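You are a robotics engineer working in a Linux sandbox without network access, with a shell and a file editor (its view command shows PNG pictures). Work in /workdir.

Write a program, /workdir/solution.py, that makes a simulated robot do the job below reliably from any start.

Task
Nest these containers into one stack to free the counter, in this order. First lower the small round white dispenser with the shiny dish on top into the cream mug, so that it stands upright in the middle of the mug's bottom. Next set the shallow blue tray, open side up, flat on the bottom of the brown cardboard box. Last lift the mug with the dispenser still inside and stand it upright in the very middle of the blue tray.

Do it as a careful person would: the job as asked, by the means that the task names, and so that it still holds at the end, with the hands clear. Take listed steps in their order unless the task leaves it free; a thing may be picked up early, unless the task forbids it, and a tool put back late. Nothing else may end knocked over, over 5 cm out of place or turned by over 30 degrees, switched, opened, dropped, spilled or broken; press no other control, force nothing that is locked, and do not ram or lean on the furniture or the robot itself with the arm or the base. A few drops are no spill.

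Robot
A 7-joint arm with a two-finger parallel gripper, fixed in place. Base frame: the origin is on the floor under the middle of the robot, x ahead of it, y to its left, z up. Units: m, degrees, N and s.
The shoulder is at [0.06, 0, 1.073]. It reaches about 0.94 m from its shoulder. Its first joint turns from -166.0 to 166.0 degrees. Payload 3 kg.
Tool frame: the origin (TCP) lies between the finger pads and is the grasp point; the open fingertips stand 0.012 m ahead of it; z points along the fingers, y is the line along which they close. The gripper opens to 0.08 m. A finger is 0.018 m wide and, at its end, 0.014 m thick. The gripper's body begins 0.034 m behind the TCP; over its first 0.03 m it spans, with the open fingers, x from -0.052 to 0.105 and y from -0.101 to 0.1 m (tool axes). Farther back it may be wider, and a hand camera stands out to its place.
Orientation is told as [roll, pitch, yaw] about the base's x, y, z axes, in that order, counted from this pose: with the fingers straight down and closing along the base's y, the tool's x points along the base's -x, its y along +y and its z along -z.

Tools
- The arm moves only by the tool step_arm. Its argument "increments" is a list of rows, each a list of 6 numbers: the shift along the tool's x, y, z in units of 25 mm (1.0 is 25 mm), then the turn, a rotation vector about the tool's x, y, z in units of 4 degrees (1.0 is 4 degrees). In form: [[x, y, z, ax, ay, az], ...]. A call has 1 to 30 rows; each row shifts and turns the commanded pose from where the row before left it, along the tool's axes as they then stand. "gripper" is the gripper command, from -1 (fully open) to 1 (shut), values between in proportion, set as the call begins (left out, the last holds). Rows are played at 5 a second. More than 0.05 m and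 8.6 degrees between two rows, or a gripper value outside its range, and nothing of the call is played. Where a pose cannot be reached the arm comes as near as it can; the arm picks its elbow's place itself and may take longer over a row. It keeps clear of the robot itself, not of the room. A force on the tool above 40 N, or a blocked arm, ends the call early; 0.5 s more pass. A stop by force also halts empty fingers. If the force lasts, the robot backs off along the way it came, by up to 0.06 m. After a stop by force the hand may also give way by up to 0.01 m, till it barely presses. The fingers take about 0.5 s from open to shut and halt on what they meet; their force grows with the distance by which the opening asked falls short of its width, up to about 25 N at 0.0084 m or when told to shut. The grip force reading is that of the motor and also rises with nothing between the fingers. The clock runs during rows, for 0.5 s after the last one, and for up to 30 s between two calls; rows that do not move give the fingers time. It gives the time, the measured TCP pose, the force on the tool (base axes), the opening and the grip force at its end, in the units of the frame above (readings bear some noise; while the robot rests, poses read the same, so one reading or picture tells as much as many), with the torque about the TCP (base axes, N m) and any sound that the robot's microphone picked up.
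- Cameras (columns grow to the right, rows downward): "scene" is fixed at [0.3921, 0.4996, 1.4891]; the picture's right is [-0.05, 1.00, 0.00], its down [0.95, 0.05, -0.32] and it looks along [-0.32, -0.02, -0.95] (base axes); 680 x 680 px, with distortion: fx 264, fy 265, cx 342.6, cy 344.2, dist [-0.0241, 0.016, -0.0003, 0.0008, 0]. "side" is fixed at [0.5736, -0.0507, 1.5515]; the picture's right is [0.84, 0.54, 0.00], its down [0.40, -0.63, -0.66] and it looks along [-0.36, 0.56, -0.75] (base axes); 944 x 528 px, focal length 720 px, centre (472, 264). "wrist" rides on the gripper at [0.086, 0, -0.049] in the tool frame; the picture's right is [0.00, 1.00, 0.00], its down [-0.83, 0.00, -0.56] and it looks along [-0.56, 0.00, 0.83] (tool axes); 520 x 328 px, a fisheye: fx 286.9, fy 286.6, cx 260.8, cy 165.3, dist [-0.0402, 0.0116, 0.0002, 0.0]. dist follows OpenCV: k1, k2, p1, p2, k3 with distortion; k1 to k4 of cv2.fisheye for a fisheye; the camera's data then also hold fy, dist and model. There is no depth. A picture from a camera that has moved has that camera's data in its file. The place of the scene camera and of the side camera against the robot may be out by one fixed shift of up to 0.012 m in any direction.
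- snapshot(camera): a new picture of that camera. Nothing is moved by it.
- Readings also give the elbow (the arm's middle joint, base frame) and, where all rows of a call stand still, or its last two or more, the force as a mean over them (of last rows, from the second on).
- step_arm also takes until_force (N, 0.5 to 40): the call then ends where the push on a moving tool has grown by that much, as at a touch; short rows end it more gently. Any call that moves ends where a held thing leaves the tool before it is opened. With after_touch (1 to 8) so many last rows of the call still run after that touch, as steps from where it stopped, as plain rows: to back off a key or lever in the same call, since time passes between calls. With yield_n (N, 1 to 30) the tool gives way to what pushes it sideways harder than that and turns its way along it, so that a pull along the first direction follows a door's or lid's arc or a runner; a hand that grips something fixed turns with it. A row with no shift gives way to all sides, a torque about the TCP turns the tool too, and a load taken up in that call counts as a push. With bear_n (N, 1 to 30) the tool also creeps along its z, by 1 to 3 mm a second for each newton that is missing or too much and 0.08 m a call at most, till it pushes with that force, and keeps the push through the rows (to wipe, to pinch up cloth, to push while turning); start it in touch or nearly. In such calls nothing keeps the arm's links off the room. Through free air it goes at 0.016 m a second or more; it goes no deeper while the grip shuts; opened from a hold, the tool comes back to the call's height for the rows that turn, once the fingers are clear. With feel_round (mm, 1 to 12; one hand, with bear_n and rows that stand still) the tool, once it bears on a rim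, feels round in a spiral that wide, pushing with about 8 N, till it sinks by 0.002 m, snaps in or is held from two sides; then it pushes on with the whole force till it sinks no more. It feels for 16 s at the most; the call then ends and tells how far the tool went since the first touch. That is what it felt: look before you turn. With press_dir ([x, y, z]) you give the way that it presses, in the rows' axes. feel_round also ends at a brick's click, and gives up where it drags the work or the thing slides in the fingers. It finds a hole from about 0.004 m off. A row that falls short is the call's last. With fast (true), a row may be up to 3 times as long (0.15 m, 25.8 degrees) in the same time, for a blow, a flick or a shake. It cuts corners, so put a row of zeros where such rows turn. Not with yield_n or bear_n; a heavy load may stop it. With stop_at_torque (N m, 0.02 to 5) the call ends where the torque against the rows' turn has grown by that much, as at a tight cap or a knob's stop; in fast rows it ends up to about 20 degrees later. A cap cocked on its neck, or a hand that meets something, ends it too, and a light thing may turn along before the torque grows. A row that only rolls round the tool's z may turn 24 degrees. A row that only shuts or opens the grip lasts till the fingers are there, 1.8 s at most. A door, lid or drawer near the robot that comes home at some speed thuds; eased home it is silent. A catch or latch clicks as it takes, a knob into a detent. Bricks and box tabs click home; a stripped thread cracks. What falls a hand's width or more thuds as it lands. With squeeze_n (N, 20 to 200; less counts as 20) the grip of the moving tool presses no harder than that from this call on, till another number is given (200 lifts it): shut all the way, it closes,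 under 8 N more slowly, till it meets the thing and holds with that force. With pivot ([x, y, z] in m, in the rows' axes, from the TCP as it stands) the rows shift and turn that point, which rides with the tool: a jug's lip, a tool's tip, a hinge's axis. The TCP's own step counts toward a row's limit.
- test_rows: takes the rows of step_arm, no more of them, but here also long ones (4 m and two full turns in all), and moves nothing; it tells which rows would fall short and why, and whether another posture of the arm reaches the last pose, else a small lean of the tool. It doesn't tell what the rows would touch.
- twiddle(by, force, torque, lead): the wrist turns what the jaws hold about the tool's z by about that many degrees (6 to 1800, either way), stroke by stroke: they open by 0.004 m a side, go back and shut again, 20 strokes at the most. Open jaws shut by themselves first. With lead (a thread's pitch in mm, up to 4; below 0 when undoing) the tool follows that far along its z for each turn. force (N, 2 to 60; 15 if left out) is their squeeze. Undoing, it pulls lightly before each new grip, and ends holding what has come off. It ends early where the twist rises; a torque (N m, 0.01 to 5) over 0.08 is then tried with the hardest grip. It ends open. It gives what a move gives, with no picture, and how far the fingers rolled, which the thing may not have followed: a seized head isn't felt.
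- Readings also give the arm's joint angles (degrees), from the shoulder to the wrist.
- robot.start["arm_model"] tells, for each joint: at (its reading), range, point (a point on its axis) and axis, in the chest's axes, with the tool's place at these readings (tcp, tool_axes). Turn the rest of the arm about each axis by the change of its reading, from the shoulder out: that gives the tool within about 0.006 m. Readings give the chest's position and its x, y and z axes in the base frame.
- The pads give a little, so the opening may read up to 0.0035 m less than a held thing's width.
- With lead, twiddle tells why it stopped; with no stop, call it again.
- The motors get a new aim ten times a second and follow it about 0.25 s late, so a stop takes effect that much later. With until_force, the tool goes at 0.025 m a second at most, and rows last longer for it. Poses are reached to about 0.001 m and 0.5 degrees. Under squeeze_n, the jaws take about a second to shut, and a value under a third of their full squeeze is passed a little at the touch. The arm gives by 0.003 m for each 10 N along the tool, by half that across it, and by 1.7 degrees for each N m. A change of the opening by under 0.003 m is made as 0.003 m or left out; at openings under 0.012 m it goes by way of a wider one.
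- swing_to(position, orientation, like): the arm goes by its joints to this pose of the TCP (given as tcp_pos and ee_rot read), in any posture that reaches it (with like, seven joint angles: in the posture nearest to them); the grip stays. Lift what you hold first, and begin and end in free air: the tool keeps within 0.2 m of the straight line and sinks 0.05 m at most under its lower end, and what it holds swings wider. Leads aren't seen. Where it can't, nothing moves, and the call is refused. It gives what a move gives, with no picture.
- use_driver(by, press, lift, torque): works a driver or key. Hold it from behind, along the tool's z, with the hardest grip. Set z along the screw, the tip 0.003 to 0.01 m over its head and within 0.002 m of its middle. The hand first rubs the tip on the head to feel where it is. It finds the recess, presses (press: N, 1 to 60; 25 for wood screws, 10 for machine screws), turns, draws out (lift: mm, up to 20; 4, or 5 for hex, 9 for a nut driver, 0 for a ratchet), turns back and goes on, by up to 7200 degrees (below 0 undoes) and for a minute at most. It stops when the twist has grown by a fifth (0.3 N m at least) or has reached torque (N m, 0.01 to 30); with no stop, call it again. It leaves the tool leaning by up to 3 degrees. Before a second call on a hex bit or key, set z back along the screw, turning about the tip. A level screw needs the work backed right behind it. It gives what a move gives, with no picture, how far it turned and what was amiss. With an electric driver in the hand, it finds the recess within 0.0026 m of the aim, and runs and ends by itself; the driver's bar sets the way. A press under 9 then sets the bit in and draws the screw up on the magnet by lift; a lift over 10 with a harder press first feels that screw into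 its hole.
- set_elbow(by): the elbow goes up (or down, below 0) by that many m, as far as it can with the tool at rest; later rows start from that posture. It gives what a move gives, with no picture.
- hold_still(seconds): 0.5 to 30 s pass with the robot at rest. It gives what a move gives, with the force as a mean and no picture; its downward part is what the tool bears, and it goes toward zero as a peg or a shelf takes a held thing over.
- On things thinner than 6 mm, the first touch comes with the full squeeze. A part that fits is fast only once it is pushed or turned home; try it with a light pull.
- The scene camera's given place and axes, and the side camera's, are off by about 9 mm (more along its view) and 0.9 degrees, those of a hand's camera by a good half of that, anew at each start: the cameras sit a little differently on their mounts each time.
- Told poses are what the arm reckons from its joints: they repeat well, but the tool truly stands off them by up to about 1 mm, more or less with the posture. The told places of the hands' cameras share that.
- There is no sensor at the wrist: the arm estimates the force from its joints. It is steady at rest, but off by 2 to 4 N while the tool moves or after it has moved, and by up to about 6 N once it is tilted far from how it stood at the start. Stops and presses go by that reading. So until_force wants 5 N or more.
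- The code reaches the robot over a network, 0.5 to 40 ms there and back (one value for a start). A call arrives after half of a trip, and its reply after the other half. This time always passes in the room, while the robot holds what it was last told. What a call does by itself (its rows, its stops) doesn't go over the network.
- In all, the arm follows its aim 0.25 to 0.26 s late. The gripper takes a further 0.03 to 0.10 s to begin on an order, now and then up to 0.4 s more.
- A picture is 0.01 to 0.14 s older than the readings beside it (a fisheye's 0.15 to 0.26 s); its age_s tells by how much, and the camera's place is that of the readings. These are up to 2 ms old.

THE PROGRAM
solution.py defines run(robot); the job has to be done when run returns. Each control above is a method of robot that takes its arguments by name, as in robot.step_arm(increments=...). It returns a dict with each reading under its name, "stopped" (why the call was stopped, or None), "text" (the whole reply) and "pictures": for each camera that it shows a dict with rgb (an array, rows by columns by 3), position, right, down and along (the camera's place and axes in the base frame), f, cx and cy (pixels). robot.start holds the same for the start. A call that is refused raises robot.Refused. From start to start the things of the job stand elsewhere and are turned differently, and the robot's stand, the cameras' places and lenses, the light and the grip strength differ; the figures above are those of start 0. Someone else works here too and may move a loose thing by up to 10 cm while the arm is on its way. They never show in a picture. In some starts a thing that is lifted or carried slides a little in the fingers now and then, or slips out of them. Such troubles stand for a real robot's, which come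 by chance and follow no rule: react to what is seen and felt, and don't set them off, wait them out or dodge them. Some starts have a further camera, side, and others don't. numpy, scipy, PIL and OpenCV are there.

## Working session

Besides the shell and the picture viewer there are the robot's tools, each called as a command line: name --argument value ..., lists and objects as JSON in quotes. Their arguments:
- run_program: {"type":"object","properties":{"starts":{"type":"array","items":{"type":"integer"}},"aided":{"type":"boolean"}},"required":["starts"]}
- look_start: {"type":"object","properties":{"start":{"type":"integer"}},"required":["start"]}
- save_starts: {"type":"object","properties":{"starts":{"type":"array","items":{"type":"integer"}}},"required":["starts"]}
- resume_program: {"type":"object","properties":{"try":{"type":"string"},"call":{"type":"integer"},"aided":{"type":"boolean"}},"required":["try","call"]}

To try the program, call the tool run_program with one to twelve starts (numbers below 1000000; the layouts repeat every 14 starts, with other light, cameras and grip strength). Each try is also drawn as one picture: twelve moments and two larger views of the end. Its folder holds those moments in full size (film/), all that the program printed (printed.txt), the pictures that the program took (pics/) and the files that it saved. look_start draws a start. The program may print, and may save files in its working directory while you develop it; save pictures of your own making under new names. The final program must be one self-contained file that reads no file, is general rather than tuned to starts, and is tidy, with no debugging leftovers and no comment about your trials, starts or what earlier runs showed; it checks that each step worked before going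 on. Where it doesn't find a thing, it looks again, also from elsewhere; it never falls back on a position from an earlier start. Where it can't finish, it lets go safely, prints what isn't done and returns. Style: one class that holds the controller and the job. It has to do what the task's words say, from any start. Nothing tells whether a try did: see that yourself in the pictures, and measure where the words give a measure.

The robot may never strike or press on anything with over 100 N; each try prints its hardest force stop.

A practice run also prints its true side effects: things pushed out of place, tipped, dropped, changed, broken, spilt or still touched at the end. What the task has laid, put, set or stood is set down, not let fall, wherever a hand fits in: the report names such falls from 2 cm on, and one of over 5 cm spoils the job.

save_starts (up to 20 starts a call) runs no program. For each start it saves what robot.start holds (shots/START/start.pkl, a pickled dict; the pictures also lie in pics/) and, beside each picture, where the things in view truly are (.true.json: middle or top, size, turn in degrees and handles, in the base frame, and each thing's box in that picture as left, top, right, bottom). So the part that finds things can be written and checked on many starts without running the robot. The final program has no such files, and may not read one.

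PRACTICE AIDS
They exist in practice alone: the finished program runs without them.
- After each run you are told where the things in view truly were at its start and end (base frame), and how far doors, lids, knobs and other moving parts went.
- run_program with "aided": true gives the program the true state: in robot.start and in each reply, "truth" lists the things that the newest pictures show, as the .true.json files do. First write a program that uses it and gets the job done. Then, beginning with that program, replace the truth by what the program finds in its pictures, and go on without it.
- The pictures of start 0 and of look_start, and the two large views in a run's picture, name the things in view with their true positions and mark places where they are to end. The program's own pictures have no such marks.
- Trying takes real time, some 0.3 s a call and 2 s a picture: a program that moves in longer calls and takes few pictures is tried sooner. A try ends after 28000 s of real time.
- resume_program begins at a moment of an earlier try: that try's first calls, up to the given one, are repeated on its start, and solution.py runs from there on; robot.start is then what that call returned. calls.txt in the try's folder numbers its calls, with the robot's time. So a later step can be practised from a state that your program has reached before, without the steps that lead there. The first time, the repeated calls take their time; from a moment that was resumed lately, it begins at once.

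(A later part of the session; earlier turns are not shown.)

```bash
cd /workdir && ls && ls dev dev/parts runs && cat dev/parts/a_head.py dev/parts/b_move.py
```

```text
dev
pics
runs
shots
solution.py
start0
viz
dev:
G.json
aided.py
base.py
build.sh
col.py
core.py
ed.py
geo.py
mont.py
parts
shim.py
sumlog.py
t_det.py
t_fit.py
t_sum.py
vis0.py

dev/parts:
a_head.py
b_move.py
c_see.py
d_find.py
e_job.py

runs:
002_start2
003_start7
004_start7
005_start0
005_start1
005_start2
005_start3
005_start4
005_start5
006_start10
006_start11
006_start12
006_start13
006_start6
006_start7
006_start8
006_start9
007_start0
007_start10
008_start10
008_start11
008_start12
008_start13
008_start15
008_start17
008_start18
008_start19
008_start2
008_start6
008_start7
008_start9
"""Nest a dispenser in a mug, a tray in a box, and then the mug in the tray.

The things are found by fitting their outlines to the wrist camera's pictures.
Lengths are in metres and angles in degrees. A thing's own frame has its origin
in the middle of its foot; the mug's handle points along its x axis.
"""
from itertools import product
from types import SimpleNamespace as Record

import cv2
import numpy as np
from scipy.spatial.transform import Rotation

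UP = np.array([0.0, 0.0, 1.0])


def attitude(yaw, pitch=0.0, roll=0.0):
    """The tool's axes in the base frame."""
    return Rotation.from_euler('xyz', [roll, pitch, yaw], degrees=True).as_matrix() * [-1, 1, -1]


def turned(vector):
    """The rotation matrix of a rotation vector in degrees."""
    return Rotation.from_rotvec(vector, degrees=True).as_matrix()


def heading(angle):
    return np.array([np.cos(np.radians(angle)), np.sin(np.radians(angle)), 0.0])


def bearing(vector):
    return np.degrees(np.arctan2(vector[1], vector[0]))


def wrap(angle, middle=0.0):
    return (angle - middle + 180) % 360 - 180 + middle


def span(vector):
    """The level length of a vector."""
    return np.hypot(vector[0], vector[1])


def raised(pose, height):
    """A pose (x, y, z, yaw, pitch, roll) moved straight up."""
    return pose + [0, 0, height, 0, 0, 0]


def lathe(*profile):
    """Points on circles round the z axis, each given as (radius, height)."""
    return np.array([r * heading(a) + z * UP for r, z in profile for a in np.arange(0, 360, 7.5)])


def rounded(half_x, half_y, corner, height):
    """Points on a level rectangle with round corners."""
    return np.array([[sx * (half_x - corner), sy * (half_y - corner), height] + corner * heading(a) * [sx, sy, 0]
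                     for sx, sy, a in product((1, -1), (1, -1), range(0, 91, 18))])


def ring(inner, outer, low, high):
    """Blocks that make a round wall. A block is (yaw, least x, y, z, greatest x, y, z)."""
    side = outer * np.tan(np.radians(15))
    return [(yaw, inner, -side, low, outer, side, high) for yaw in range(0, 360, 30)]


def walls(half_x, half_y, thickness, height):
    """Blocks that make the four walls of an open container."""
    return [(90 * k, a - thickness, -b, 0, a, b, height)
            for k, (a, b) in enumerate([(half_x, half_y), (half_y, half_x)] * 2)]


def fingers(opening):
    """Blocks that make the fingers, in the tool frame."""
    y = opening / 2
    return np.array([(yaw, *block) for yaw in (0, 180)
                     for block in ((-0.009, y, -0.007, 0.009, y + 0.015, 0.012),
                                   (-0.011, y + 0.008, -0.020, 0.011, y + 0.022, -0.007),
                                   (-0.011, y + 0.012, -0.036, 0.011, y + 0.027, -0.020))])


def in_blocks(blocks, points):
    """The points in each block's own axes, and the blocks' least and greatest corners."""
    return points @ turned(blocks[:, :1] * UP), blocks[:, None, 1:4], blocks[:, None, 4:]


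def screened(blocks, eye, points, margin):
    """Which points are hidden from the eye by the blocks, grown by the margin."""
    local, low, high = in_blocks(blocks, np.vstack([eye, points]))
    start, ray = local[:, :1], local[:, 1:] - local[:, :1] + 1e-12
    first, second = (low - margin - start) / ray, (high + margin - start) / ray
    enter, leave = np.where(ray > 0, first, second).max(2), np.where(ray > 0, second, first).min(2)
    return (enter.clip(0, None) < leave.clip(None, 1)).any(0)


def top_points(blocks):
    """Points spread over the blocks' top faces."""
    return np.vstack([np.array(list(product(np.linspace(x0, x1, int((x1 - x0) / 0.008) + 2),
                                            np.linspace(y0, y1, int((y1 - y0) / 0.008) + 2), [z1])))
                      @ turned(yaw * UP).T for yaw, x0, y0, _, x1, y1, z1 in blocks])


def model(half, height, floor, blocks, outlines, enough):
    """A thing's shape. Each outline is a convex body and the kind of edge that it shows."""
    return Record(half=np.array(half), height=height, floor=floor, blocks=np.array(blocks),
                  tops=top_points(blocks), outlines=outlines, enough=enough)


HANDLE = np.array([[0.050, 0, 0.083], [0.060, 0, 0.081], [0.068, 0, 0.073], [0.071, 0, 0.061],
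                   [0.067, 0, 0.046], [0.058, 0, 0.033]])
MODELS = {
    'box': model((0.0996, 0.0848), 0.0604, 0.0027, walls(0.0996, 0.0848, 0.003, 0.0604),
                 [(np.vstack([rounded(0.0996, 0.0848, 0.0002, z) for z in (0, 0.0604)]), 'warm')], 0.8),
    'tray': model((0.055, 0.040), 0.0178, 0.002,
                  walls(0.055, 0.040, 0.002, 0.0178) + [(0, -0.054, -0.039, 0, 0.054, 0.039, 0.002)],
                  [(np.vstack([rounded(0.0550, 0.0400, 0.0083, 0.0178),
                               rounded(0.0542, 0.0391, 0.0083, 0.0005)]), 'blue')], 0.75),
    'mug': model((0.038, 0.038), 0.095, 0.0065,
                 ring(0.036, 0.039, 0, 0.095) + ring(0, 0.036, 0.002, 0.005)
                 + [(0, 0.036, -0.009, 0.018, 0.060, 0.009, 0.091), (0, 0.056, -0.009, 0.035, 0.078, 0.009, 0.083)],
                 [(lathe((0.0376, 0.003), (0.0388, 0.030), (0.0398, 0.0944)), 'any'),
                  (lathe((0.0362, 0.0949)), 'dark')], 0.6),
    'dispenser': model((0.0238, 0.0238), 0.069, None, ring(0, 0.028, 0, 0.051) + ring(0, 0.024, 0.047, 0.070),
                       [(lathe((0.0238, 0.0691), (0.0221, 0.065)), 'any'),
                        (lathe((0.0279, 0.003), (0.0281, 0.0508), (0.024, 0.0551)), 'any'),
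                        (lathe((0.024, 0.0551)), 'dark')], 0.6),
}
HOLDER = {'dispenser': 'mug', 'tray': 'box', 'mug': 'tray'}
ROUND = ('mug', 'dispenser')

# For each thing: how far below its top the fingertips go, the hand's openings round it, and its weight (N).
HOLDS = {'dispenser': Record(depth=0.006, approach=0.072, held=(0.042, 0.051), release=0.056, weight=1.5),
         'tray': Record(depth=0.007, approach=0.020, held=(0.0005, 0.004), release=0.012, weight=0.5),
         'mug': Record(depth=0.017, approach=0.020, held=(0.002, 0.010), release=0.014, weight=5.5)}
FINGERTIP = 0.012
HAND_BODY = (0, -0.052, -0.104, -0.150, 0.105, 0.104, -0.035)
FULL_STRETCH = 0.708
NOMINAL_COUNTER = 0.75
ATTEMPTS = 8

# Colour channels that rise outward across an edge; 'any' takes a change of either sign.
EDGE_CHANNELS = {'warm': [[-1, 0, 1]], 'blue': [[1, 0, -1]], 'dark': [[0.3, 0.6, 0.1]],
                 'any': [[0.3, 0.6, 0.1], [1.2, 0, -1.2], [0.6, -1.2, 0.6]]}
# Edges of a black finger pad as the wrist camera sees them, y counted from the pad's face.
PAD_EDGES = np.array([[(0.0088, 0.0070, 0.0095), (0.0088, 0.0020, 0.0095)],
                      [(0.0088, 0.0095, -0.0050), (0.0088, 0.0095, 0.0060)],
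                      [(-0.0060, 0.0076, -0.0065), (0.0060, 0.0076, -0.0065)],
                      [(-0.0070, 0.0020, -0.0065), (-0.0070, 0.0070, -0.0065)]])
# How far a thing may be from its expected pose: shifts along x, y, z and turns about them.
STANDING = np.array([0.008, 0.008, 0, 0, 0, 8])
ROUGHLY = np.array([0.012, 0.012, 0, 0, 0, 12])
HANGING = np.array([0.004, 0.004, 0.005, 5, 5, 4])
ASKEW = np.array([0.010, 0.010, 0.012, 12, 12, 8])
MOUNT_SPREAD = np.array([0.004, 0.004, 0.008, 0.6, 0.6, 0.6])


def project(view, points):
    """The pixels at which points of the base frame show."""
    local = (points - view.eye) @ view.axes
    radius = np.hypot(local[..., 0], local[..., 1]) + 1e-9
    angle = np.arctan2(radius, local[..., 2])
    if not view.fisheye:
        angle = np.tan(angle.clip(0, 1.2))
    angle = angle * (1 + view.dist[0] * angle ** 2 + view.dist[1] * angle ** 4)
    return local[..., :2] * (angle / radius)[..., None] * view.focal + view.centre


def sample(image, pixels):
    """The image's values at rows of pixels."""
    return cv2.remap(image, pixels.astype(np.float32), None, cv2.INTER_LINEAR, borderMode=cv2.BORDER_REPLICATE)


def framed(view, pixels):
    return ((pixels > 4) & (pixels < np.array(view.image.shape[1::-1]) - 5)).all(-1)


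def silhouette(view, body):
    """Points a few pixels apart on a convex body's outline, and its direction at each."""
    rays = body - view.eye
    corners = cv2.convexHull((rays[:, :2] / np.maximum(-rays[:, 2:], 1e-3)).astype(np.float32),
                             returnPoints=False)[:, 0]
    corners = np.append(corners, corners[0])
    rays = rays[corners] / np.linalg.norm(rays[corners], axis=1, keepdims=True)
    run = np.append(0, np.cumsum(np.linalg.norm(np.diff(rays, axis=0), axis=1))) * view.focal[0]
    marks = np.arange(0, run[-1], 4.0)
    points = np.stack([np.interp(marks, run, column) for column in body[corners].T], 1)
    return points, np.diff(body[corners], axis=0)[np.searchsorted(run, marks, side='right') - 1]


def find_edges(view, points, directions, edge, reach):
    """Search across an outline for edges: their offsets in pixels, and a weight for each."""
    pixels = project(view, points)
    along = project(view, points + 1e-4 * directions / np.linalg.norm(directions, axis=1, keepdims=True)) - pixels
    along /= np.linalg.norm(along, axis=1, keepdims=True) + 1e-12
    outward = along[:, ::-1] * [-1, 1]
    slope = np.stack([((project(view, points + 1e-5 * axis) - pixels) * outward).sum(1) / 1e-5
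                      for axis in np.eye(3)], 1)
    steps = np.arange(-reach - 2, reach + 3)
    lines = [sample(view.image, (pixels + side * along)[:, None] + steps[:, None] * outward[:, None])
             @ np.transpose(EDGE_CHANNELS[edge]) for side in (-1.5, 0, 1.5)]
    across = (sum(lines)[:, 2:] - sum(lines)[:, :-2]) / 6
    across = np.linalg.norm(across, axis=2) if edge == 'any' else across[..., 0]
    askew = np.linalg.norm(lines[2] - lines[0], axis=2)[:, 2:-2] / 3
    before, peak, after = across[:, :-2], across[:, 1:-1], across[:, 2:]
    is_peak = (peak > before) & (peak >= after) & (peak > 0)
    weights = (is_peak * peak ** 2 / (peak ** 2 + 0.012 ** 2) * peak ** 2 / (peak ** 2 + 4 * askew ** 2 + 1e-12)
               * (0.5 + peak.clip(0, 0.08) / 0.16))
    offsets = steps[2:-2] + is_peak * 0.5 * (before - after) / np.minimum(before - 2 * peak + after, -1e-9)
    best = np.argsort(-weights, axis=1)[:, :max(4, reach // 3)]
    return Record(points=points, pixels=pixels, outward=outward, slope=slope,
                  offsets=np.take_along_axis(offsets, best, 1), weights=np.take_along_axis(weights, best, 1))


def matched(edges, blur):
    """For each outline point, the offset of the edge near it and how sure that match is."""
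    weights = edges.weights * np.exp(-0.5 * (edges.offsets / blur) ** 2)
    total = weights.sum(1)
    return (weights * edges.offsets).sum(1) / (total + 1e-12), total / (total + 0.1)


def leverage(edges, pivot):
    """Pixels that the outline moves outward for a shift, and for a turn about the pivot."""
    return np.hstack([edges.slope, np.radians(np.cross(edges.points - pivot, edges.slope))])


def chroma_of(image):
    """Each pixel's warmth (red over blue) and redness (red over green), whatever its brightness."""
    red, green, blue = np.moveaxis(np.log(cv2.GaussianBlur(image, (0, 0), 1.2) + 0.01), 2, 0)
    return np.dstack([red - blue, red - green])


def coloured(kind, chroma):
    """Where the chroma is that of a thing: brown, blue, cream or white."""
    warmth, redness = np.moveaxis(chroma, -1, 0)
    return {'box': (warmth > 0.33) & (warmth < 1.0) & (redness > 0.25 * warmth) & (redness < 0.55 * warmth),
            'tray': (warmth < -0.35) & (redness < 0.35 * warmth),
            'mug': (warmth > 0.08) & (warmth < 0.45) & (redness > -0.06) & (redness < 0.12),
            'dispenser': (abs(warmth) < 0.12) & (abs(redness) < 0.08)}[kind].astype(np.float32)


def posed(kind, foot, axes):
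    """A thing at a pose, as yet matched to no picture."""
    return Record(kind=kind, model=MODELS[kind], foot=np.array(foot), axes=axes,
                  match=0.0, share=0.0, tint=0.0, score=0.0)


def tilt_of(thing):
    return np.degrees(np.arccos(np.clip(thing.axes[2, 2], -1, 1)))


def within(thing, holder):
    """Whether a thing's foot lies inside a container."""
    return (abs((thing.foot - holder.foot) @ holder.axes)[:2] < holder.model.half).all()


class Nester:
    """The controller and the job."""

    def __init__(self, robot):
        self.robot = robot
        self.reading = robot.start
        arm = robot.start['arm_model']
        self.shoulder = np.add(robot.start['chest position'], arm['point'][1])
        self.middle_yaw = -np.mean(arm['range'][6])
        self.yaw_range = np.ptp(arm['range'][6]) / 2 - 22
        tcp, tool = self.tool_pose()
        wrist = robot.start['pictures']['wrist']
        self.camera_at, self.camera_along = (wrist['position'] - tcp) @ tool, wrist['along'] @ tool
        self.aim = self.measured_pose(self.azimuth(tcp) - robot.start['joint angles'][6])
        self.counter = NOMINAL_COUNTER
        self.mount = np.zeros(6)
        self.cast = None
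        self.things = {}
        self.held = self.grip = self.origin = None
        self.snags = []

    # Moving. A pose of the tool is (x, y, z, yaw, pitch, roll).

    def tool_pose(self):
        return np.array(self.reading['tcp_pos']), attitude(*self.reading['ee_rot'][::-1])

    def measured_pose(self, near_yaw):
        roll, pitch, yaw = self.reading['ee_rot']
        return np.array([*self.reading['tcp_pos'], wrap(yaw, near_yaw), pitch, roll])

    def azimuth(self, point):
        return bearing(point[:3] - self.shoulder)

    def pose_at(self, tcp, yaw, pitch=0.0, roll=0.0):
        """The pose with its yaw wound so that it lies in the wrist's range."""
        return np.array([*tcp, wrap(yaw, self.azimuth(tcp) + self.middle_yaw), pitch, roll])

    def stretch(self, pose):
        """How far the arm's last bending joint is from the shoulder."""
        along = attitude(*pose[3:])[:, 2]
        wrist = pose[:3] - 0.207 * along - self.shoulder
        return np.hypot(wrist @ along, np.linalg.norm(np.cross(wrist, along)) - 0.088)

    def reachable(self, pose):
        twist = pose[3] - self.azimuth(pose) - self.middle_yaw
        return self.stretch(pose) <= FULL_STRETCH and abs(twist) <= self.yaw_range

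    def drawn_in(self, pose, stretch=FULL_STRETCH):
        """The pose moved toward the robot until it is in reach."""
        pose = pose.copy()
        while self.stretch(pose) > stretch and span(pose[:3] - self.shoulder) > 0.3:
            pose[:3] -= 0.002 * heading(self.azimuth(pose))
        return pose

    def move(self, goal, step=0.03, **options):
        """Go straight to a pose. False if the arm was stopped or did not get there."""
        step = min(step, 0.015) if self.held else step
        for _ in range(3):
            change = goal - self.aim
            count = int(max(np.linalg.norm(change[:3]) / step, np.linalg.norm(change[3:]) / 6)) + 1
            path = [self.aim, *map(self.drawn_in, np.linspace(self.aim, goal, count + 1)[1:-1]), goal]
            rows = []
            for here, there in zip(path, path[1:]):
                axes = attitude(*here[3:])
                turn = Rotation.from_matrix(axes.T @ attitude(*there[3:])).as_rotvec(degrees=True)
                rows.append(np.append((there - here)[:3] @ axes / 0.025, turn / 4).tolist())
            for first in range(0, count, 30):
                self.reading = self.robot.step_arm(increments=rows[first:first + 30], **options)
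                if self.reading['stopped']:
                    self.aim = self.measured_pose(path[min(first + 15, count)][3])
                    return False
            error = self.measured_pose(goal[3]) - goal
            if np.linalg.norm(error[:3]) < 0.005 and np.linalg.norm(error[3:]) < 2.5:
                self.aim = goal
                return True
            self.rest()
            self.aim = self.measured_pose(goal[3])
        return False

    def feel_to(self, goal):
        """Go slowly to a pose, stopping at a touch."""
        return self.move(goal, step=0.005, until_force=8)

    def rest(self):
        self.reading = self.robot.hold_still(seconds=0.5)

    def open_to(self, opening):
        self.reading = self.robot.step_arm(increments=[[0.0] * 6], gripper=1 - opening / 0.04)

    def clear_height(self, goal):
        """The height at which the hand, and what it holds, passes over everything on the way to a pose."""
        if not self.held:
            return self.counter + 0.15
        way = np.linspace(self.aim[:2], goal[:2], 20)
        tops = [thing.foot[2] + thing.model.height for thing in self.bystanders(self.held.kind)
                if np.linalg.norm(way - thing.foot[:2], axis=1).min() < np.hypot(*thing.model.half) + 0.13]
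        sag = np.sin(np.radians(180 - tilt_of(self.held))) * self.held.model.half[0]
        return max([self.counter + 0.03, *tops]) + self.held.foot[2] + sag + 0.018

    def travel(self, goal):
        """Go up to a clear height, across, and down to a pose; wide turns are made with the arm drawn in."""
        height = self.clear_height(goal)
        start, end = (raised(pose, max(0.0, height - pose[2])) for pose in (self.aim, goal))
        way = [start, end, goal]
        if np.linalg.norm((end - start)[3:]) > 60:
            way[1:1] = [self.drawn_in(start, 0.66), self.drawn_in(end, 0.66)]
        return all(np.allclose(pose, self.aim, atol=1e-4) or self.move(pose) for pose in way)

    def lower(self, lowest):
        """Go down in short steps until the held thing is borne from below, or to the lowest height."""
        pushes = []
        while self.aim[2] > lowest + 1e-4:
            if not self.move(raised(self.aim, max(-0.002, lowest - self.aim[2]))):
                return
            pushes.append(self.reading['contact_force'][2])
            if len(pushes) > 2 and pushes[-1] > np.median(pushes[:3]) + HOLDS[self.held.kind].weight + 3.5:
                return
```

```bash
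cd /workdir && cat dev/parts/e_job.py
```

```text
    # Planning

    @staticmethod
    def grips(kind):
        """Ways to hold a thing: a point on its top, the tool's yaw to it, its lean and a cost."""
        shape = MODELS[kind]
        if kind == 'dispenser':
            ways = [(np.zeros(3), yaw, 0, 0) for yaw in range(0, 360, 15)]
        elif kind == 'mug':
            ways = [(shape.half[0] * heading(side), side + flip, 0, 10 * abs(np.cos(np.radians(side))))
                    for side in range(60, 301, 15) for flip in (90, -90)]
        else:
            ways = [((shape.half[k % 2] - 0.001) * heading(90 * k)
                     + shift * (shape.half[1 - k % 2] - 0.02) * heading(90 * k + 90),
                     90 * k + flip, lean * flip / 90, 3 * lean + 25 * abs(shift) + 15 * (1 - k % 2))
                    for k, shift, flip, lean in product(range(4), (0, -0.5, 0.5, -1, 1), (90, -90), (0, 6, 12, 18, 24))]
        return [Record(point=point + shape.height * UP, yaw=yaw, lean=lean, cost=cost) for point, yaw, lean, cost in ways]

    def grip_pose(self, thing, grip):
        yaw = bearing(thing.axes[:, 0]) + grip.yaw
        along = attitude(yaw, 0, grip.lean)[:, 2]
        tcp = thing.foot + thing.axes @ grip.point + (HOLDS[thing.kind].depth - FINGERTIP) * along
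        return self.pose_at(tcp, yaw, 0, grip.lean)

    @staticmethod
    def as_held(kind, grip):
        """Where a grip puts a thing in the tool frame."""
        axes = attitude(grip.yaw).T
        return posed(kind, (FINGERTIP - HOLDS[kind].depth) * UP - axes @ grip.point, axes)

    @staticmethod
    def seats(kind):
        """Ways for a thing to stand in its holder: a shift from the middle, a yaw and a cost."""
        if kind == 'dispenser':
            ways = [((0, 0), yaw, 0) for yaw in range(0, 360, 15)]
        elif kind == 'mug':
            ways = [((0, 0), end + swing, abs(swing) / 3) for end in (0, 180) for swing in (0, -20, 20, -40, 40)]
        else:
            ways = [(shift, 90 * k, 40 * (k % 2) + 2000 * span(shift))
                    for k in range(4) for shift in product((0, -0.015, 0.015), (0, -0.01, 0.01))]
        return [Record(shift=np.array([*shift, 0]), yaw=yaw, cost=cost) for shift, yaw, cost in ways]

    def seat_pose(self, held, seat):
        """The tool's pose at which a held thing stands on its holder's bottom."""
        holder = self.things[HOLDER[held.kind]]
        tool = holder.axes @ turned(seat.yaw * UP) @ held.axes.T
        roll, pitch, yaw = Rotation.from_matrix(tool * [-1, 1, -1]).as_euler('xyz', degrees=True)
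        if held.kind != 'mug' or np.hypot(roll, pitch) > 4:
            roll, pitch = self.aim[[5, 4]] if held is self.held and held.kind == 'mug' else (0.0, 0.0)
        foot = holder.foot + holder.axes @ seat.shift + holder.model.floor * UP
        return self.pose_at(foot - attitude(yaw, pitch, roll) @ held.foot, yaw, pitch, roll)

    @staticmethod
    def gap(blocks, origin, axes, things):
        """The least distance from blocks at a pose to the tops of things."""
        points = np.vstack([thing.model.tops @ thing.axes.T + thing.foot for thing in things])
        local, low, high = in_blocks(blocks, (points - origin) @ axes)
        return np.maximum(low - local, local - high).max(2).min()

    def hand_gap(self, pose, opening, things):
        return self.gap(np.vstack([fingers(opening), HAND_BODY]), pose[:3], attitude(*pose[3:]), things)

    def strain(self, pose):
        """A cost for working with the arm stretched or the wrist wound; infinite out of reach."""
        if not (self.reachable(pose) and self.reachable(raised(pose, 0.1))):
            return np.inf
        return 0.15 * abs(pose[3] - self.azimuth(pose)) + 600 * max(0.0, self.stretch(pose) - 0.68)

    def best_seat(self, held, from_yaw):
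        """The cost of the best way to stand a held thing in its holder, and that way."""
        options = []
        for seat in self.seats(held.kind):
            pose = self.seat_pose(held, seat)
            options.append((seat.cost + self.strain(pose) + 0.1 * abs(pose[3] - from_yaw), pose, seat))
        others = self.bystanders(held.kind)
        for cost, pose, seat in sorted(options, key=lambda option: option[0]):
            if cost == np.inf or held.kind == 'dispenser':
                return cost, seat
            tool = attitude(*pose[3:])
            room = self.gap(held.model.blocks, pose[:3] + tool @ held.foot, tool @ held.axes,
                            [other for other in others if other.kind != 'tray'])
            if room > 0.004 and self.hand_gap(raised(pose, 0.008), HOLDS[held.kind].release, others) > 0.002:
                return cost, seat
        return np.inf, None

    def clutter(self, view, tray, grip):
        """The share of the counter under the outer finger that does not look bare."""
        pose = self.grip_pose(tray, grip)
        tool = attitude(pose[3])
        side = np.sign((pose[:3] - tray.foot) @ tool[:, 1])
        patch = np.array(list(product((-0.01, 0, 0.01), side * np.linspace(0.010, 0.028, 4), [0.012])))
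        points = pose[:3] + patch @ tool.T
        pixels = project(view, points)[None]
        bare = coloured('dispenser', sample(view.chroma, pixels) / 2) * (sample(view.image[..., 1], pixels) > 0.4)
        return ((1 - bare[0]) * self.visible(view, points, tray)).mean()

    def best_grip(self, view, kind):
        """The grip that has room, and that the arm reaches both here and in the holder."""
        thing, best, least = self.things[kind], None, np.inf
        for grip in self.grips(kind):
            pose = self.grip_pose(thing, grip)
            cost = grip.cost + self.strain(pose) + 60 * sum(span(pose[:3] - snag) < 0.025 for snag in self.snags)
            if cost >= least:
                continue
            room = self.hand_gap(pose, HOLDS[kind].approach, self.bystanders(kind))
            if room < 0.003:
                continue
            cost += 4000 * max(0.0, 0.015 - room) + self.best_seat(self.as_held(kind, grip), pose[3])[0]
            if kind == 'tray':
                cost += 100 * self.clutter(view, thing, grip)
            if cost < least:
                best, least = grip, cost
        if best is None:
            raise RuntimeError(f'no grip on the {kind} is free and in reach')
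        return best

    # Handling

    def holding(self):
        low, high = HOLDS[self.held.kind].held
        return low < self.reading['width'] < high

    def bite(self):
        """How far the fingertips still reach below the held thing's top."""
        return FINGERTIP - (self.held.foot + self.held.axes @ self.grip.point)[2]

    def check_hold(self, view):
        """Whether the thing is still in the hand; if so, note how it hangs now, for it may have slid."""
        if not self.holding():
            return False
        guess = self.in_hand()
        fits = [self.fit(view, posed(guess.kind, guess.foot - slide * UP, guess.axes), HANGING)
                for slide in (0, 0.005, 0.010)]
        best = max(fits, key=lambda fit: fit.score)
        best = max(best, self.fit(view, best, HANGING if best.match > 0.85 else ASKEW), key=lambda fit: fit.score)
        if best.match > best.model.enough:
            self.keep(best)
            self.held = posed(best.kind, (best.foot - view.tcp) @ view.tool, view.tool.T @ best.axes)
        return True

    def pick_up(self, kind, grip):
        """Go down to a thing, looking on the way that it is still there, grip it and lift it a little."""
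        first, hold = self.things[kind], HOLDS[kind]
        self.open_to(hold.approach)
        for stage, height in enumerate((0.06, hold.depth + 0.012, 0.0)):
            pose = raised(self.grip_pose(self.things[kind], grip), height)
            if not (self.feel_to(pose) if stage else self.travel(pose)):
                self.snags.append(pose[:3])
                return False
            thing = self.follow(self.shoot(), kind)
            if not thing or span(thing.foot - first.foot) > 0.006:
                return False
        self.open_to(0.0)
        self.held, self.grip, self.origin = self.as_held(kind, grip), grip, self.aim
        return self.holding() and self.move(raised(self.aim, 0.025), step=0.008) and self.check_hold(self.shoot())

    def line_up(self, seat, height):
        """Bring the held thing over its seat, by pictures that show it together with its holder."""
        holder = HOLDER[self.held.kind]
        first = self.things[holder]
        tolerance = 0.0007 if height < 0.03 or holder == 'mug' else 0.003
        for _ in range(3):
            view = self.shoot()
            if not self.check_hold(view):
                return False
            seen = self.follow(view, holder)
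            if not seen or span(seen.foot - first.foot) > 0.01:
                return False
            error = raised(self.seat_pose(self.held, seat), height) - self.measured_pose(self.aim[3])
            error[3] = wrap(error[3])
            if not self.move(self.aim + error, step=0.005):
                return False
            if span(error) < 3 * tolerance and np.linalg.norm(error[3:]) < 1.5:
                break
        return True

    def lower_in(self):
        """Lower the held thing to its holder's bottom, or as far as the hand fits. False if it lands higher."""
        kind = self.held.kind
        holder = self.things[HOLDER[kind]]
        depths = np.arange(0, self.in_hand().foot[2] - holder.foot[2] - holder.model.floor + 0.005, 0.0005)
        free = [self.hand_gap(raised(self.measured_pose(0), -depth), HOLDS[kind].release,
                              self.bystanders(kind)) > 0.0015 for depth in depths]
        lowest = self.aim[2] - depths[np.cumprod(free).sum() - 1]
        if self.aim[2] > lowest + 0.045 and not self.feel_to(raised(self.aim, lowest + 0.012 - self.aim[2])):
            return False
        self.lower(lowest)
        return self.holding() and (self.aim[2] < lowest + 0.008 or self.check_hold(self.shoot())
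                                   and self.in_hand().foot[2] < holder.foot[2] + holder.model.floor + 0.006)

    def set_down(self):
        """Carry the held thing to its holder and lower it in. True when it is to be let go."""
        cost, seat = self.best_seat(self.held, self.aim[3])
        if cost == np.inf:
            return False
        pose = self.seat_pose(self.held, seat)
        height = self.clear_height(pose) - pose[2]
        if not (self.travel(raised(pose, height)) and self.line_up(seat, height)):
            return False
        if self.held.kind != 'mug':
            return self.lower_in()
        near = MODELS['tray'].height + 0.008
        self.feel_to(raised(self.aim, near - height))
        for _ in range(3):
            if not self.line_up(seat, near):
                return False
            if self.lower_in() or self.bite() < 0.005 or not self.holding():
                break
            self.move(raised(self.aim, 0.012), step=0.005)
        return True

    def let_go(self):
        """Open the fingers a little and go straight up, clear of what they held."""
        thing = self.in_hand()
        self.open_to(HOLDS[thing.kind].release if self.holding() else HOLDS[thing.kind].approach)
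        self.keep(self.seated(thing))
        self.held = None
        self.move(raised(self.aim, 0.03), step=0.008)

    def put_back(self):
        """Stand the held thing where it was taken from."""
        if self.holding() and self.travel(raised(self.origin, 0.025)):
            self.lower(self.origin[2] - 0.002)

    # The job

    def fault(self, view, kind):
        """What is wrong with the way that a thing stands in its holder, or None."""
        holder = self.things[HOLDER[kind]]
        if not within(self.things[kind], holder):
            return f'the {kind} is not in the {holder.kind}'
        thing = self.fit(view, self.things[kind], HANGING)
        if kind != 'dispenser' and (tilt_of(thing) > 5 or thing.foot[2] > holder.foot[2] + holder.model.floor + 0.006):
            return f'the {kind} does not stand flat in the {holder.kind}'
        if span(self.things[kind].foot - holder.foot) > {'dispenser': 0.008, 'tray': 0.03, 'mug': 0.003}[kind]:
            return f'the {kind} is not in the middle of the {holder.kind}'
        return None

    def nest(self, kind):
        """Bring a thing into its holder, starting afresh until it is seen to stand there."""
        holder = HOLDER[kind]
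        for attempt in range(ATTEMPTS + 1):
            if not within(self.things[kind], self.things[holder]):
                self.find(holder)
            view = self.find(kind)
            fault = self.fault(view, kind)
            if fault is None:
                return
            if attempt == ATTEMPTS:
                raise RuntimeError(fault)
            if self.pick_up(kind, self.best_grip(view, kind)):
                for _ in range(3):
                    if self.set_down() or not self.holding():
                        break
                    self.find(holder)
                else:
                    self.put_back()
            if self.held:
                self.let_go()
            self.travel(raised(self.aim, max(0.0, self.clear_height(self.aim) - self.aim[2])))
            self.open_to(0.08)

    def work(self):
        """Do the three steps in their order, and end with the hand empty and clear."""
        to_do = list(HOLDER)
        try:
            self.survey()
            while to_do:
                self.nest(to_do[0])
                to_do.pop(0)
        except (RuntimeError, self.robot.Refused) as reason:
            print(f'Stopped: {reason}.')
            if self.held:
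                self.put_back()
                self.let_go()
        self.travel(self.drawn_in(raised(self.aim, max(0.0, self.counter + 0.28 - self.aim[2])), 0.69))
        for kind in to_do:
            print(f'Not done: the {kind} into the {HOLDER[kind]}.')
        if not to_do:
            print('Done: the dispenser stands in the mug, the mug in the tray and the tray in the box.')


def run(robot):
    Nester(robot).work()
```

```bash
cd /workdir && cat dev/parts/d_find.py; cat dev/shim.py; cat dev/build.sh; cat dev/sumlog.py
```

```text
    # Knowing where things are

    def contents(self, kind):
        """The things known to stand in a container, and in those."""
        return [inner for name, thing in self.things.items()
                if HOLDER.get(name) == kind and kind in self.things and within(thing, self.things[kind])
                and not (self.held and self.held.kind == name)
                for inner in (thing, *self.contents(name))]

    def bystanders(self, kind):
        """The things other than this one and its contents."""
        inner = [thing.kind for thing in self.contents(kind)]
        return [thing for name, thing in self.things.items() if name not in (kind, *inner)]

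    def keep(self, thing):
        """Note a thing's new pose; its contents go along."""
        for inner in self.contents(thing.kind):
            inner.foot = inner.foot + thing.foot - self.things[thing.kind].foot
        self.things[thing.kind] = thing
        return thing

    def seated(self, thing):
        """The thing set upright on what is under it: the counter or a container's bottom."""
        floors = [other.foot[2] + other.model.floor for other in self.things.values()
                  if other.model.half[1] > thing.model.half[1] and within(thing, other)]
        return posed(thing.kind, [*thing.foot[:2], max([self.counter, *floors])],
                     turned(bearing(thing.axes[:, 0]) * UP))

    def in_hand(self):
        """The held thing in the base frame."""
        tcp, tool = self.tool_pose()
        return posed(self.held.kind, tcp + tool @ self.held.foot, tool @ self.held.axes)

    def follow(self, view, kind):
        """Refit a thing near where it was last seen. None if it does not show there."""
        thing = self.fit(view, self.seated(self.things[kind]), STANDING)
        return self.keep(thing) if thing.match > thing.model.enough and thing.tint > 0.5 else None

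    def search(self, view, kind):
        """Find a thing anywhere in a picture, or return None."""
        starts = [self.seated(guess) for guess in self.guesses(view, kind)]
        for spread in (ROUGHLY, ASKEW):
            fits = [self.fit(view, start, spread) for start in starts]
            fits = [thing for thing in fits if thing.match > thing.model.enough + 0.1 and thing.tint > 0.7
                    and thing.share > (0.45 if spread is ROUGHLY else 0.65)]
            if fits:
                return max(fits, key=lambda thing: thing.match * thing.tint)
        return None

    def spot(self, view, kind):
        """Find a thing in a picture, where it was last seen or elsewhere, and note its pose."""
        near = self.follow(view, kind) if kind in self.things else None
        if near and near.match > near.model.enough + 0.13:
            return near
        far = self.search(view, kind)
        return self.keep(far) if far and not (near and far.match < near.match + 0.05) else near

    def look_at(self, point, turn=0, distance=0.25):
        """Take a picture of a point from above, turned about it; with a full hand, from beside it."""
        yaw = self.azimuth(point) + turn
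        for pitch in (0,) if self.held else (20, 10, 0):
            tool = attitude(yaw, pitch)
            tcp = point - tool @ (self.camera_at + distance * self.camera_along)
            if self.held:
                tcp += 0.1 * tool[:, 1] * (1 if turn < 0 else -1)
            pose = self.pose_at(tcp, yaw, pitch)
            pose[2] = max(pose[2], self.clear_height(pose))
            if self.stretch(pose) < 0.69:
                break
        self.travel(self.drawn_in(pose, 0.69))
        return self.shoot()

    def sweep(self, azimuth):
        """Pictures of the counter from high up, ever farther to both sides of a direction."""
        for turn, radius in ((0, 0.55), (20, 0.6), (-20, 0.5), (0, 0.4), (45, 0.55), (-45, 0.55)):
            point = self.shoulder * [1, 1, 0] + radius * heading(azimuth + turn) + self.counter * UP
            yield self.look_at(point, distance=0.45)

    def find(self, kind):
        """Look closely at a thing, from other sides and over the whole counter if need be."""
        for _ in range(2):
            for turn, distance in ((0, 0.25), (45, 0.35), (0, 0.25), (-45, 0.35), (45, 0.25)):
                view = self.look_at(self.seated(self.things[kind]).foot + 0.03 * UP, turn, distance)
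                for other in self.bystanders(kind):
                    if within(self.things[kind], other) and not (self.held and self.held.kind == other.kind):
                        self.follow(view, other.kind)
                thing = self.spot(view, kind)
                if thing and thing.share > 0.2 and (kind != 'mug' or self.find_handle(view, thing) or self.held
                                                    or within(thing, self.things['tray'])):
                    return view
            sweep = self.sweep(self.azimuth(self.things['box'].foot))
            thing = next(filter(None, (self.search(view, kind) for view in sweep)), None)
            if thing is None:
                break
            self.keep(thing)
        raise RuntimeError(f'the {kind} is not to be seen standing upright')

    def survey(self):
        """Find all four things, and calibrate the wrist camera on them."""
        views = {name: self.read_picture(picture) for name, picture in self.robot.start['pictures'].items()}
        boxes = [self.fit(view, guess, ROUGHLY) for view in views.values() for guess in self.guesses(view, 'box')[:2]]
        box = max(boxes, key=lambda thing: thing.match * thing.tint * thing.share, default=None)
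        sightings = []
        self.open_to(0.08)
        self.move(raised(self.aim, max(0.0, self.counter + 0.36 - self.aim[2])))
        for count, view in enumerate(self.sweep(self.azimuth(box.foot if box else self.aim))):
            if count == 0:
                self.calibrate_roughly([views['wrist'], view])
            found = [self.search(self.remount(view), kind) for kind in MODELS]
            sightings += [(view, self.keep(thing)) for thing in found if thing]
            if len(self.things) == len(MODELS):
                break
        else:
            raise RuntimeError('not found: ' + ', '.join(kind for kind in MODELS if kind not in self.things))
        for kind, turn in (('box', 50), ('box', -40), ('mug', -40)):
            view = self.look_at(self.things[kind].foot + 0.03 * UP, turn, 0.3)
            found = [self.fit(view, thing, ROUGHLY) for thing in self.things.values()]
            sightings += [(view, self.keep(thing)) for thing in found
                          if thing.match > thing.model.enough + 0.1 and thing.share > 0.4]
        self.calibrate(sightings)
        for thing in list(self.things.values()):
            self.keep(self.seated(thing))



# ---- dev shim
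import pickle as _pk, functools as _ft, time as _tm
_f=open('log.txt','w'); np.set_printoptions(precision=4,suppress=True,linewidth=200)
def _log(*a): _f.write(' '.join(map(str,a))+'\n'); _f.flush()
def _t(t): return 'None' if t is None else '%s %s yaw %.1f tilt %.1f m%.2f s%.2f c%.2f'%(t.kind[:4],np.round(t.foot*1000,1),bearing(t.axes[:,0]),tilt_of(t),t.match,t.share,t.tint)
def _wrap(name,after):
    f=getattr(Nester,name)
    def g(s,*a,**k):
        r=f(s,*a,**k); after(s,r,*a,**k); return r
    setattr(Nester,name,g)
_n=[0]
def _shot(s,v):
    _n[0]+=1; d={k:x for k,x in vars(v).items() if k not in('image','chroma')}; d['rgb']=_last[0]['rgb']; d['mount']=s.mount; d['counter']=s.counter
    d['things']={k:(t.foot,t.axes) for k,t in s.things.items()}; d['held']=s.held and s.held.kind; d['pic']={k:x for k,x in _last[0].items() if k!='rgb'}
    _pk.dump(d,open('v%02d.pkl'%_n[0],'wb')); _log('#%d t%.0f'%(_n[0],s.reading['time']),np.round(s.measured_pose(s.aim[3])*[1000,1000,1000,1,1,1],1),'w',s.reading['width'])
_last=[None]
_wrap('read_picture',lambda s,r,p,c=None:_last.__setitem__(0,p))
_wrap('shoot',_shot)
_wrap('follow',lambda s,r,v,k:_log('   follow',_t(r) if r else 'FAIL '+_t(s.fit(v,s.seated(s.things[k]),STANDING))))
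_wrap('search',lambda s,r,v,k:_log('   search',k,_t(r)))
_wrap('find_handle',lambda s,r,v,m:_log('   handle',r,round(bearing(m.axes[:,0]))))
_wrap('check_hold',lambda s,r,v:_log('   hold',r,_t(s.things[s.held.kind]),np.round(s.held.foot*1000,1),'bite %.1f'%(1000*s.bite())))
_wrap('calibrate',lambda s,r,x:_log('CAL',s.mount,s.counter,len(x)))
_wrap('calibrate_roughly',lambda s,r,x:_log('cal',s.mount))
_wrap('best_grip',lambda s,r,v,k:_log('GRIP',k,r.point,r.yaw,r.lean,s.grip_pose(s.things[k],r)))
_wrap('move',lambda s,r,g,*a,**k:None if r else _log('   MOVE FAILED',g,s.aim,s.reading['stopped'],s.reading['contact_force'],s.reading['joint angles']))
_wrap('lower',lambda s,r,z:_log('   lowered',round(z,4),round(s.aim[2],4),s.reading['tcp_pos'],s.reading['contact_force'],'foot',s.in_hand().foot))
_wrap('pick_up',lambda s,r,k,g:_log('PICK',k,r))
_wrap('set_down',lambda s,r:_log('SET',r))
_wrap('fault',lambda s,r,v,k:_log('FAULT',k,r,'off',np.round((s.things[k].foot-s.things[HOLDER[k]].foot)*1000,1),_t(s.fit(v,s.things[k],HANGING))))
#!/bin/sh
cd /workdir; cat dev/parts/*.py > dev/core.py
if [ "$1" = final ]; then cp dev/core.py solution.py; else cat dev/core.py dev/shim.py > solution.py; fi
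python3 -m py_compile solution.py && rm -rf __pycache__ && wc -l solution.py
import sys,re,glob
for d in sorted(glob.glob('runs/%s_start*'%sys.argv[1]),key=lambda x:int(x.split('start')[1])):
    out=[]; n=''
    for l in open(d+'/log.txt'):
        l=l.rstrip()
        if l.startswith('#'): n=l.split()[0]
        elif l.startswith('GRIP'): out.append('|'+l[5].upper()); last=None
        elif 'hold True' in l:
            b=float(l.split('bite ')[1])
            if last is None or abs(b-last)>2: out.append('b%.0f'%b)
            last=b
        elif 'MOVE FAILED' in l: out.append(n+('SLIP' if 'left the tool' in l else 'STOP' if 'stopped' in l else 'SHORT'))
        elif 'follow FAIL' in l: out.append(n+'ff'+l.split()[2][0])
        elif 'handle False' in l: out.append(n+'nohandle')
        elif 'search' in l and l.endswith('None') and n!='#1': out.append(n+'no'+l.split()[1][0])
        elif l.startswith(('PICK','SET')) and l.endswith('False'): out.append(l.split()[0].lower()+'!')
        elif l.startswith('FAULT') and 'is not in the '+dict(d='mug',t='box',m='tray')[l[6]] not in l: out.append(('ok' if ' None ' in l else 'FAULT')+re.sub(r'\s+',' ',re.search(r'off (\[.*?\])',l).group(1)))
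        elif 'lowered' in l: out.append('z%.0f'%(1000*float(re.search(r'foot \[.*? ([\d.]+) *\]',l).group(1))-750))
    print(d.split('start')[1],' '.join(out))
```

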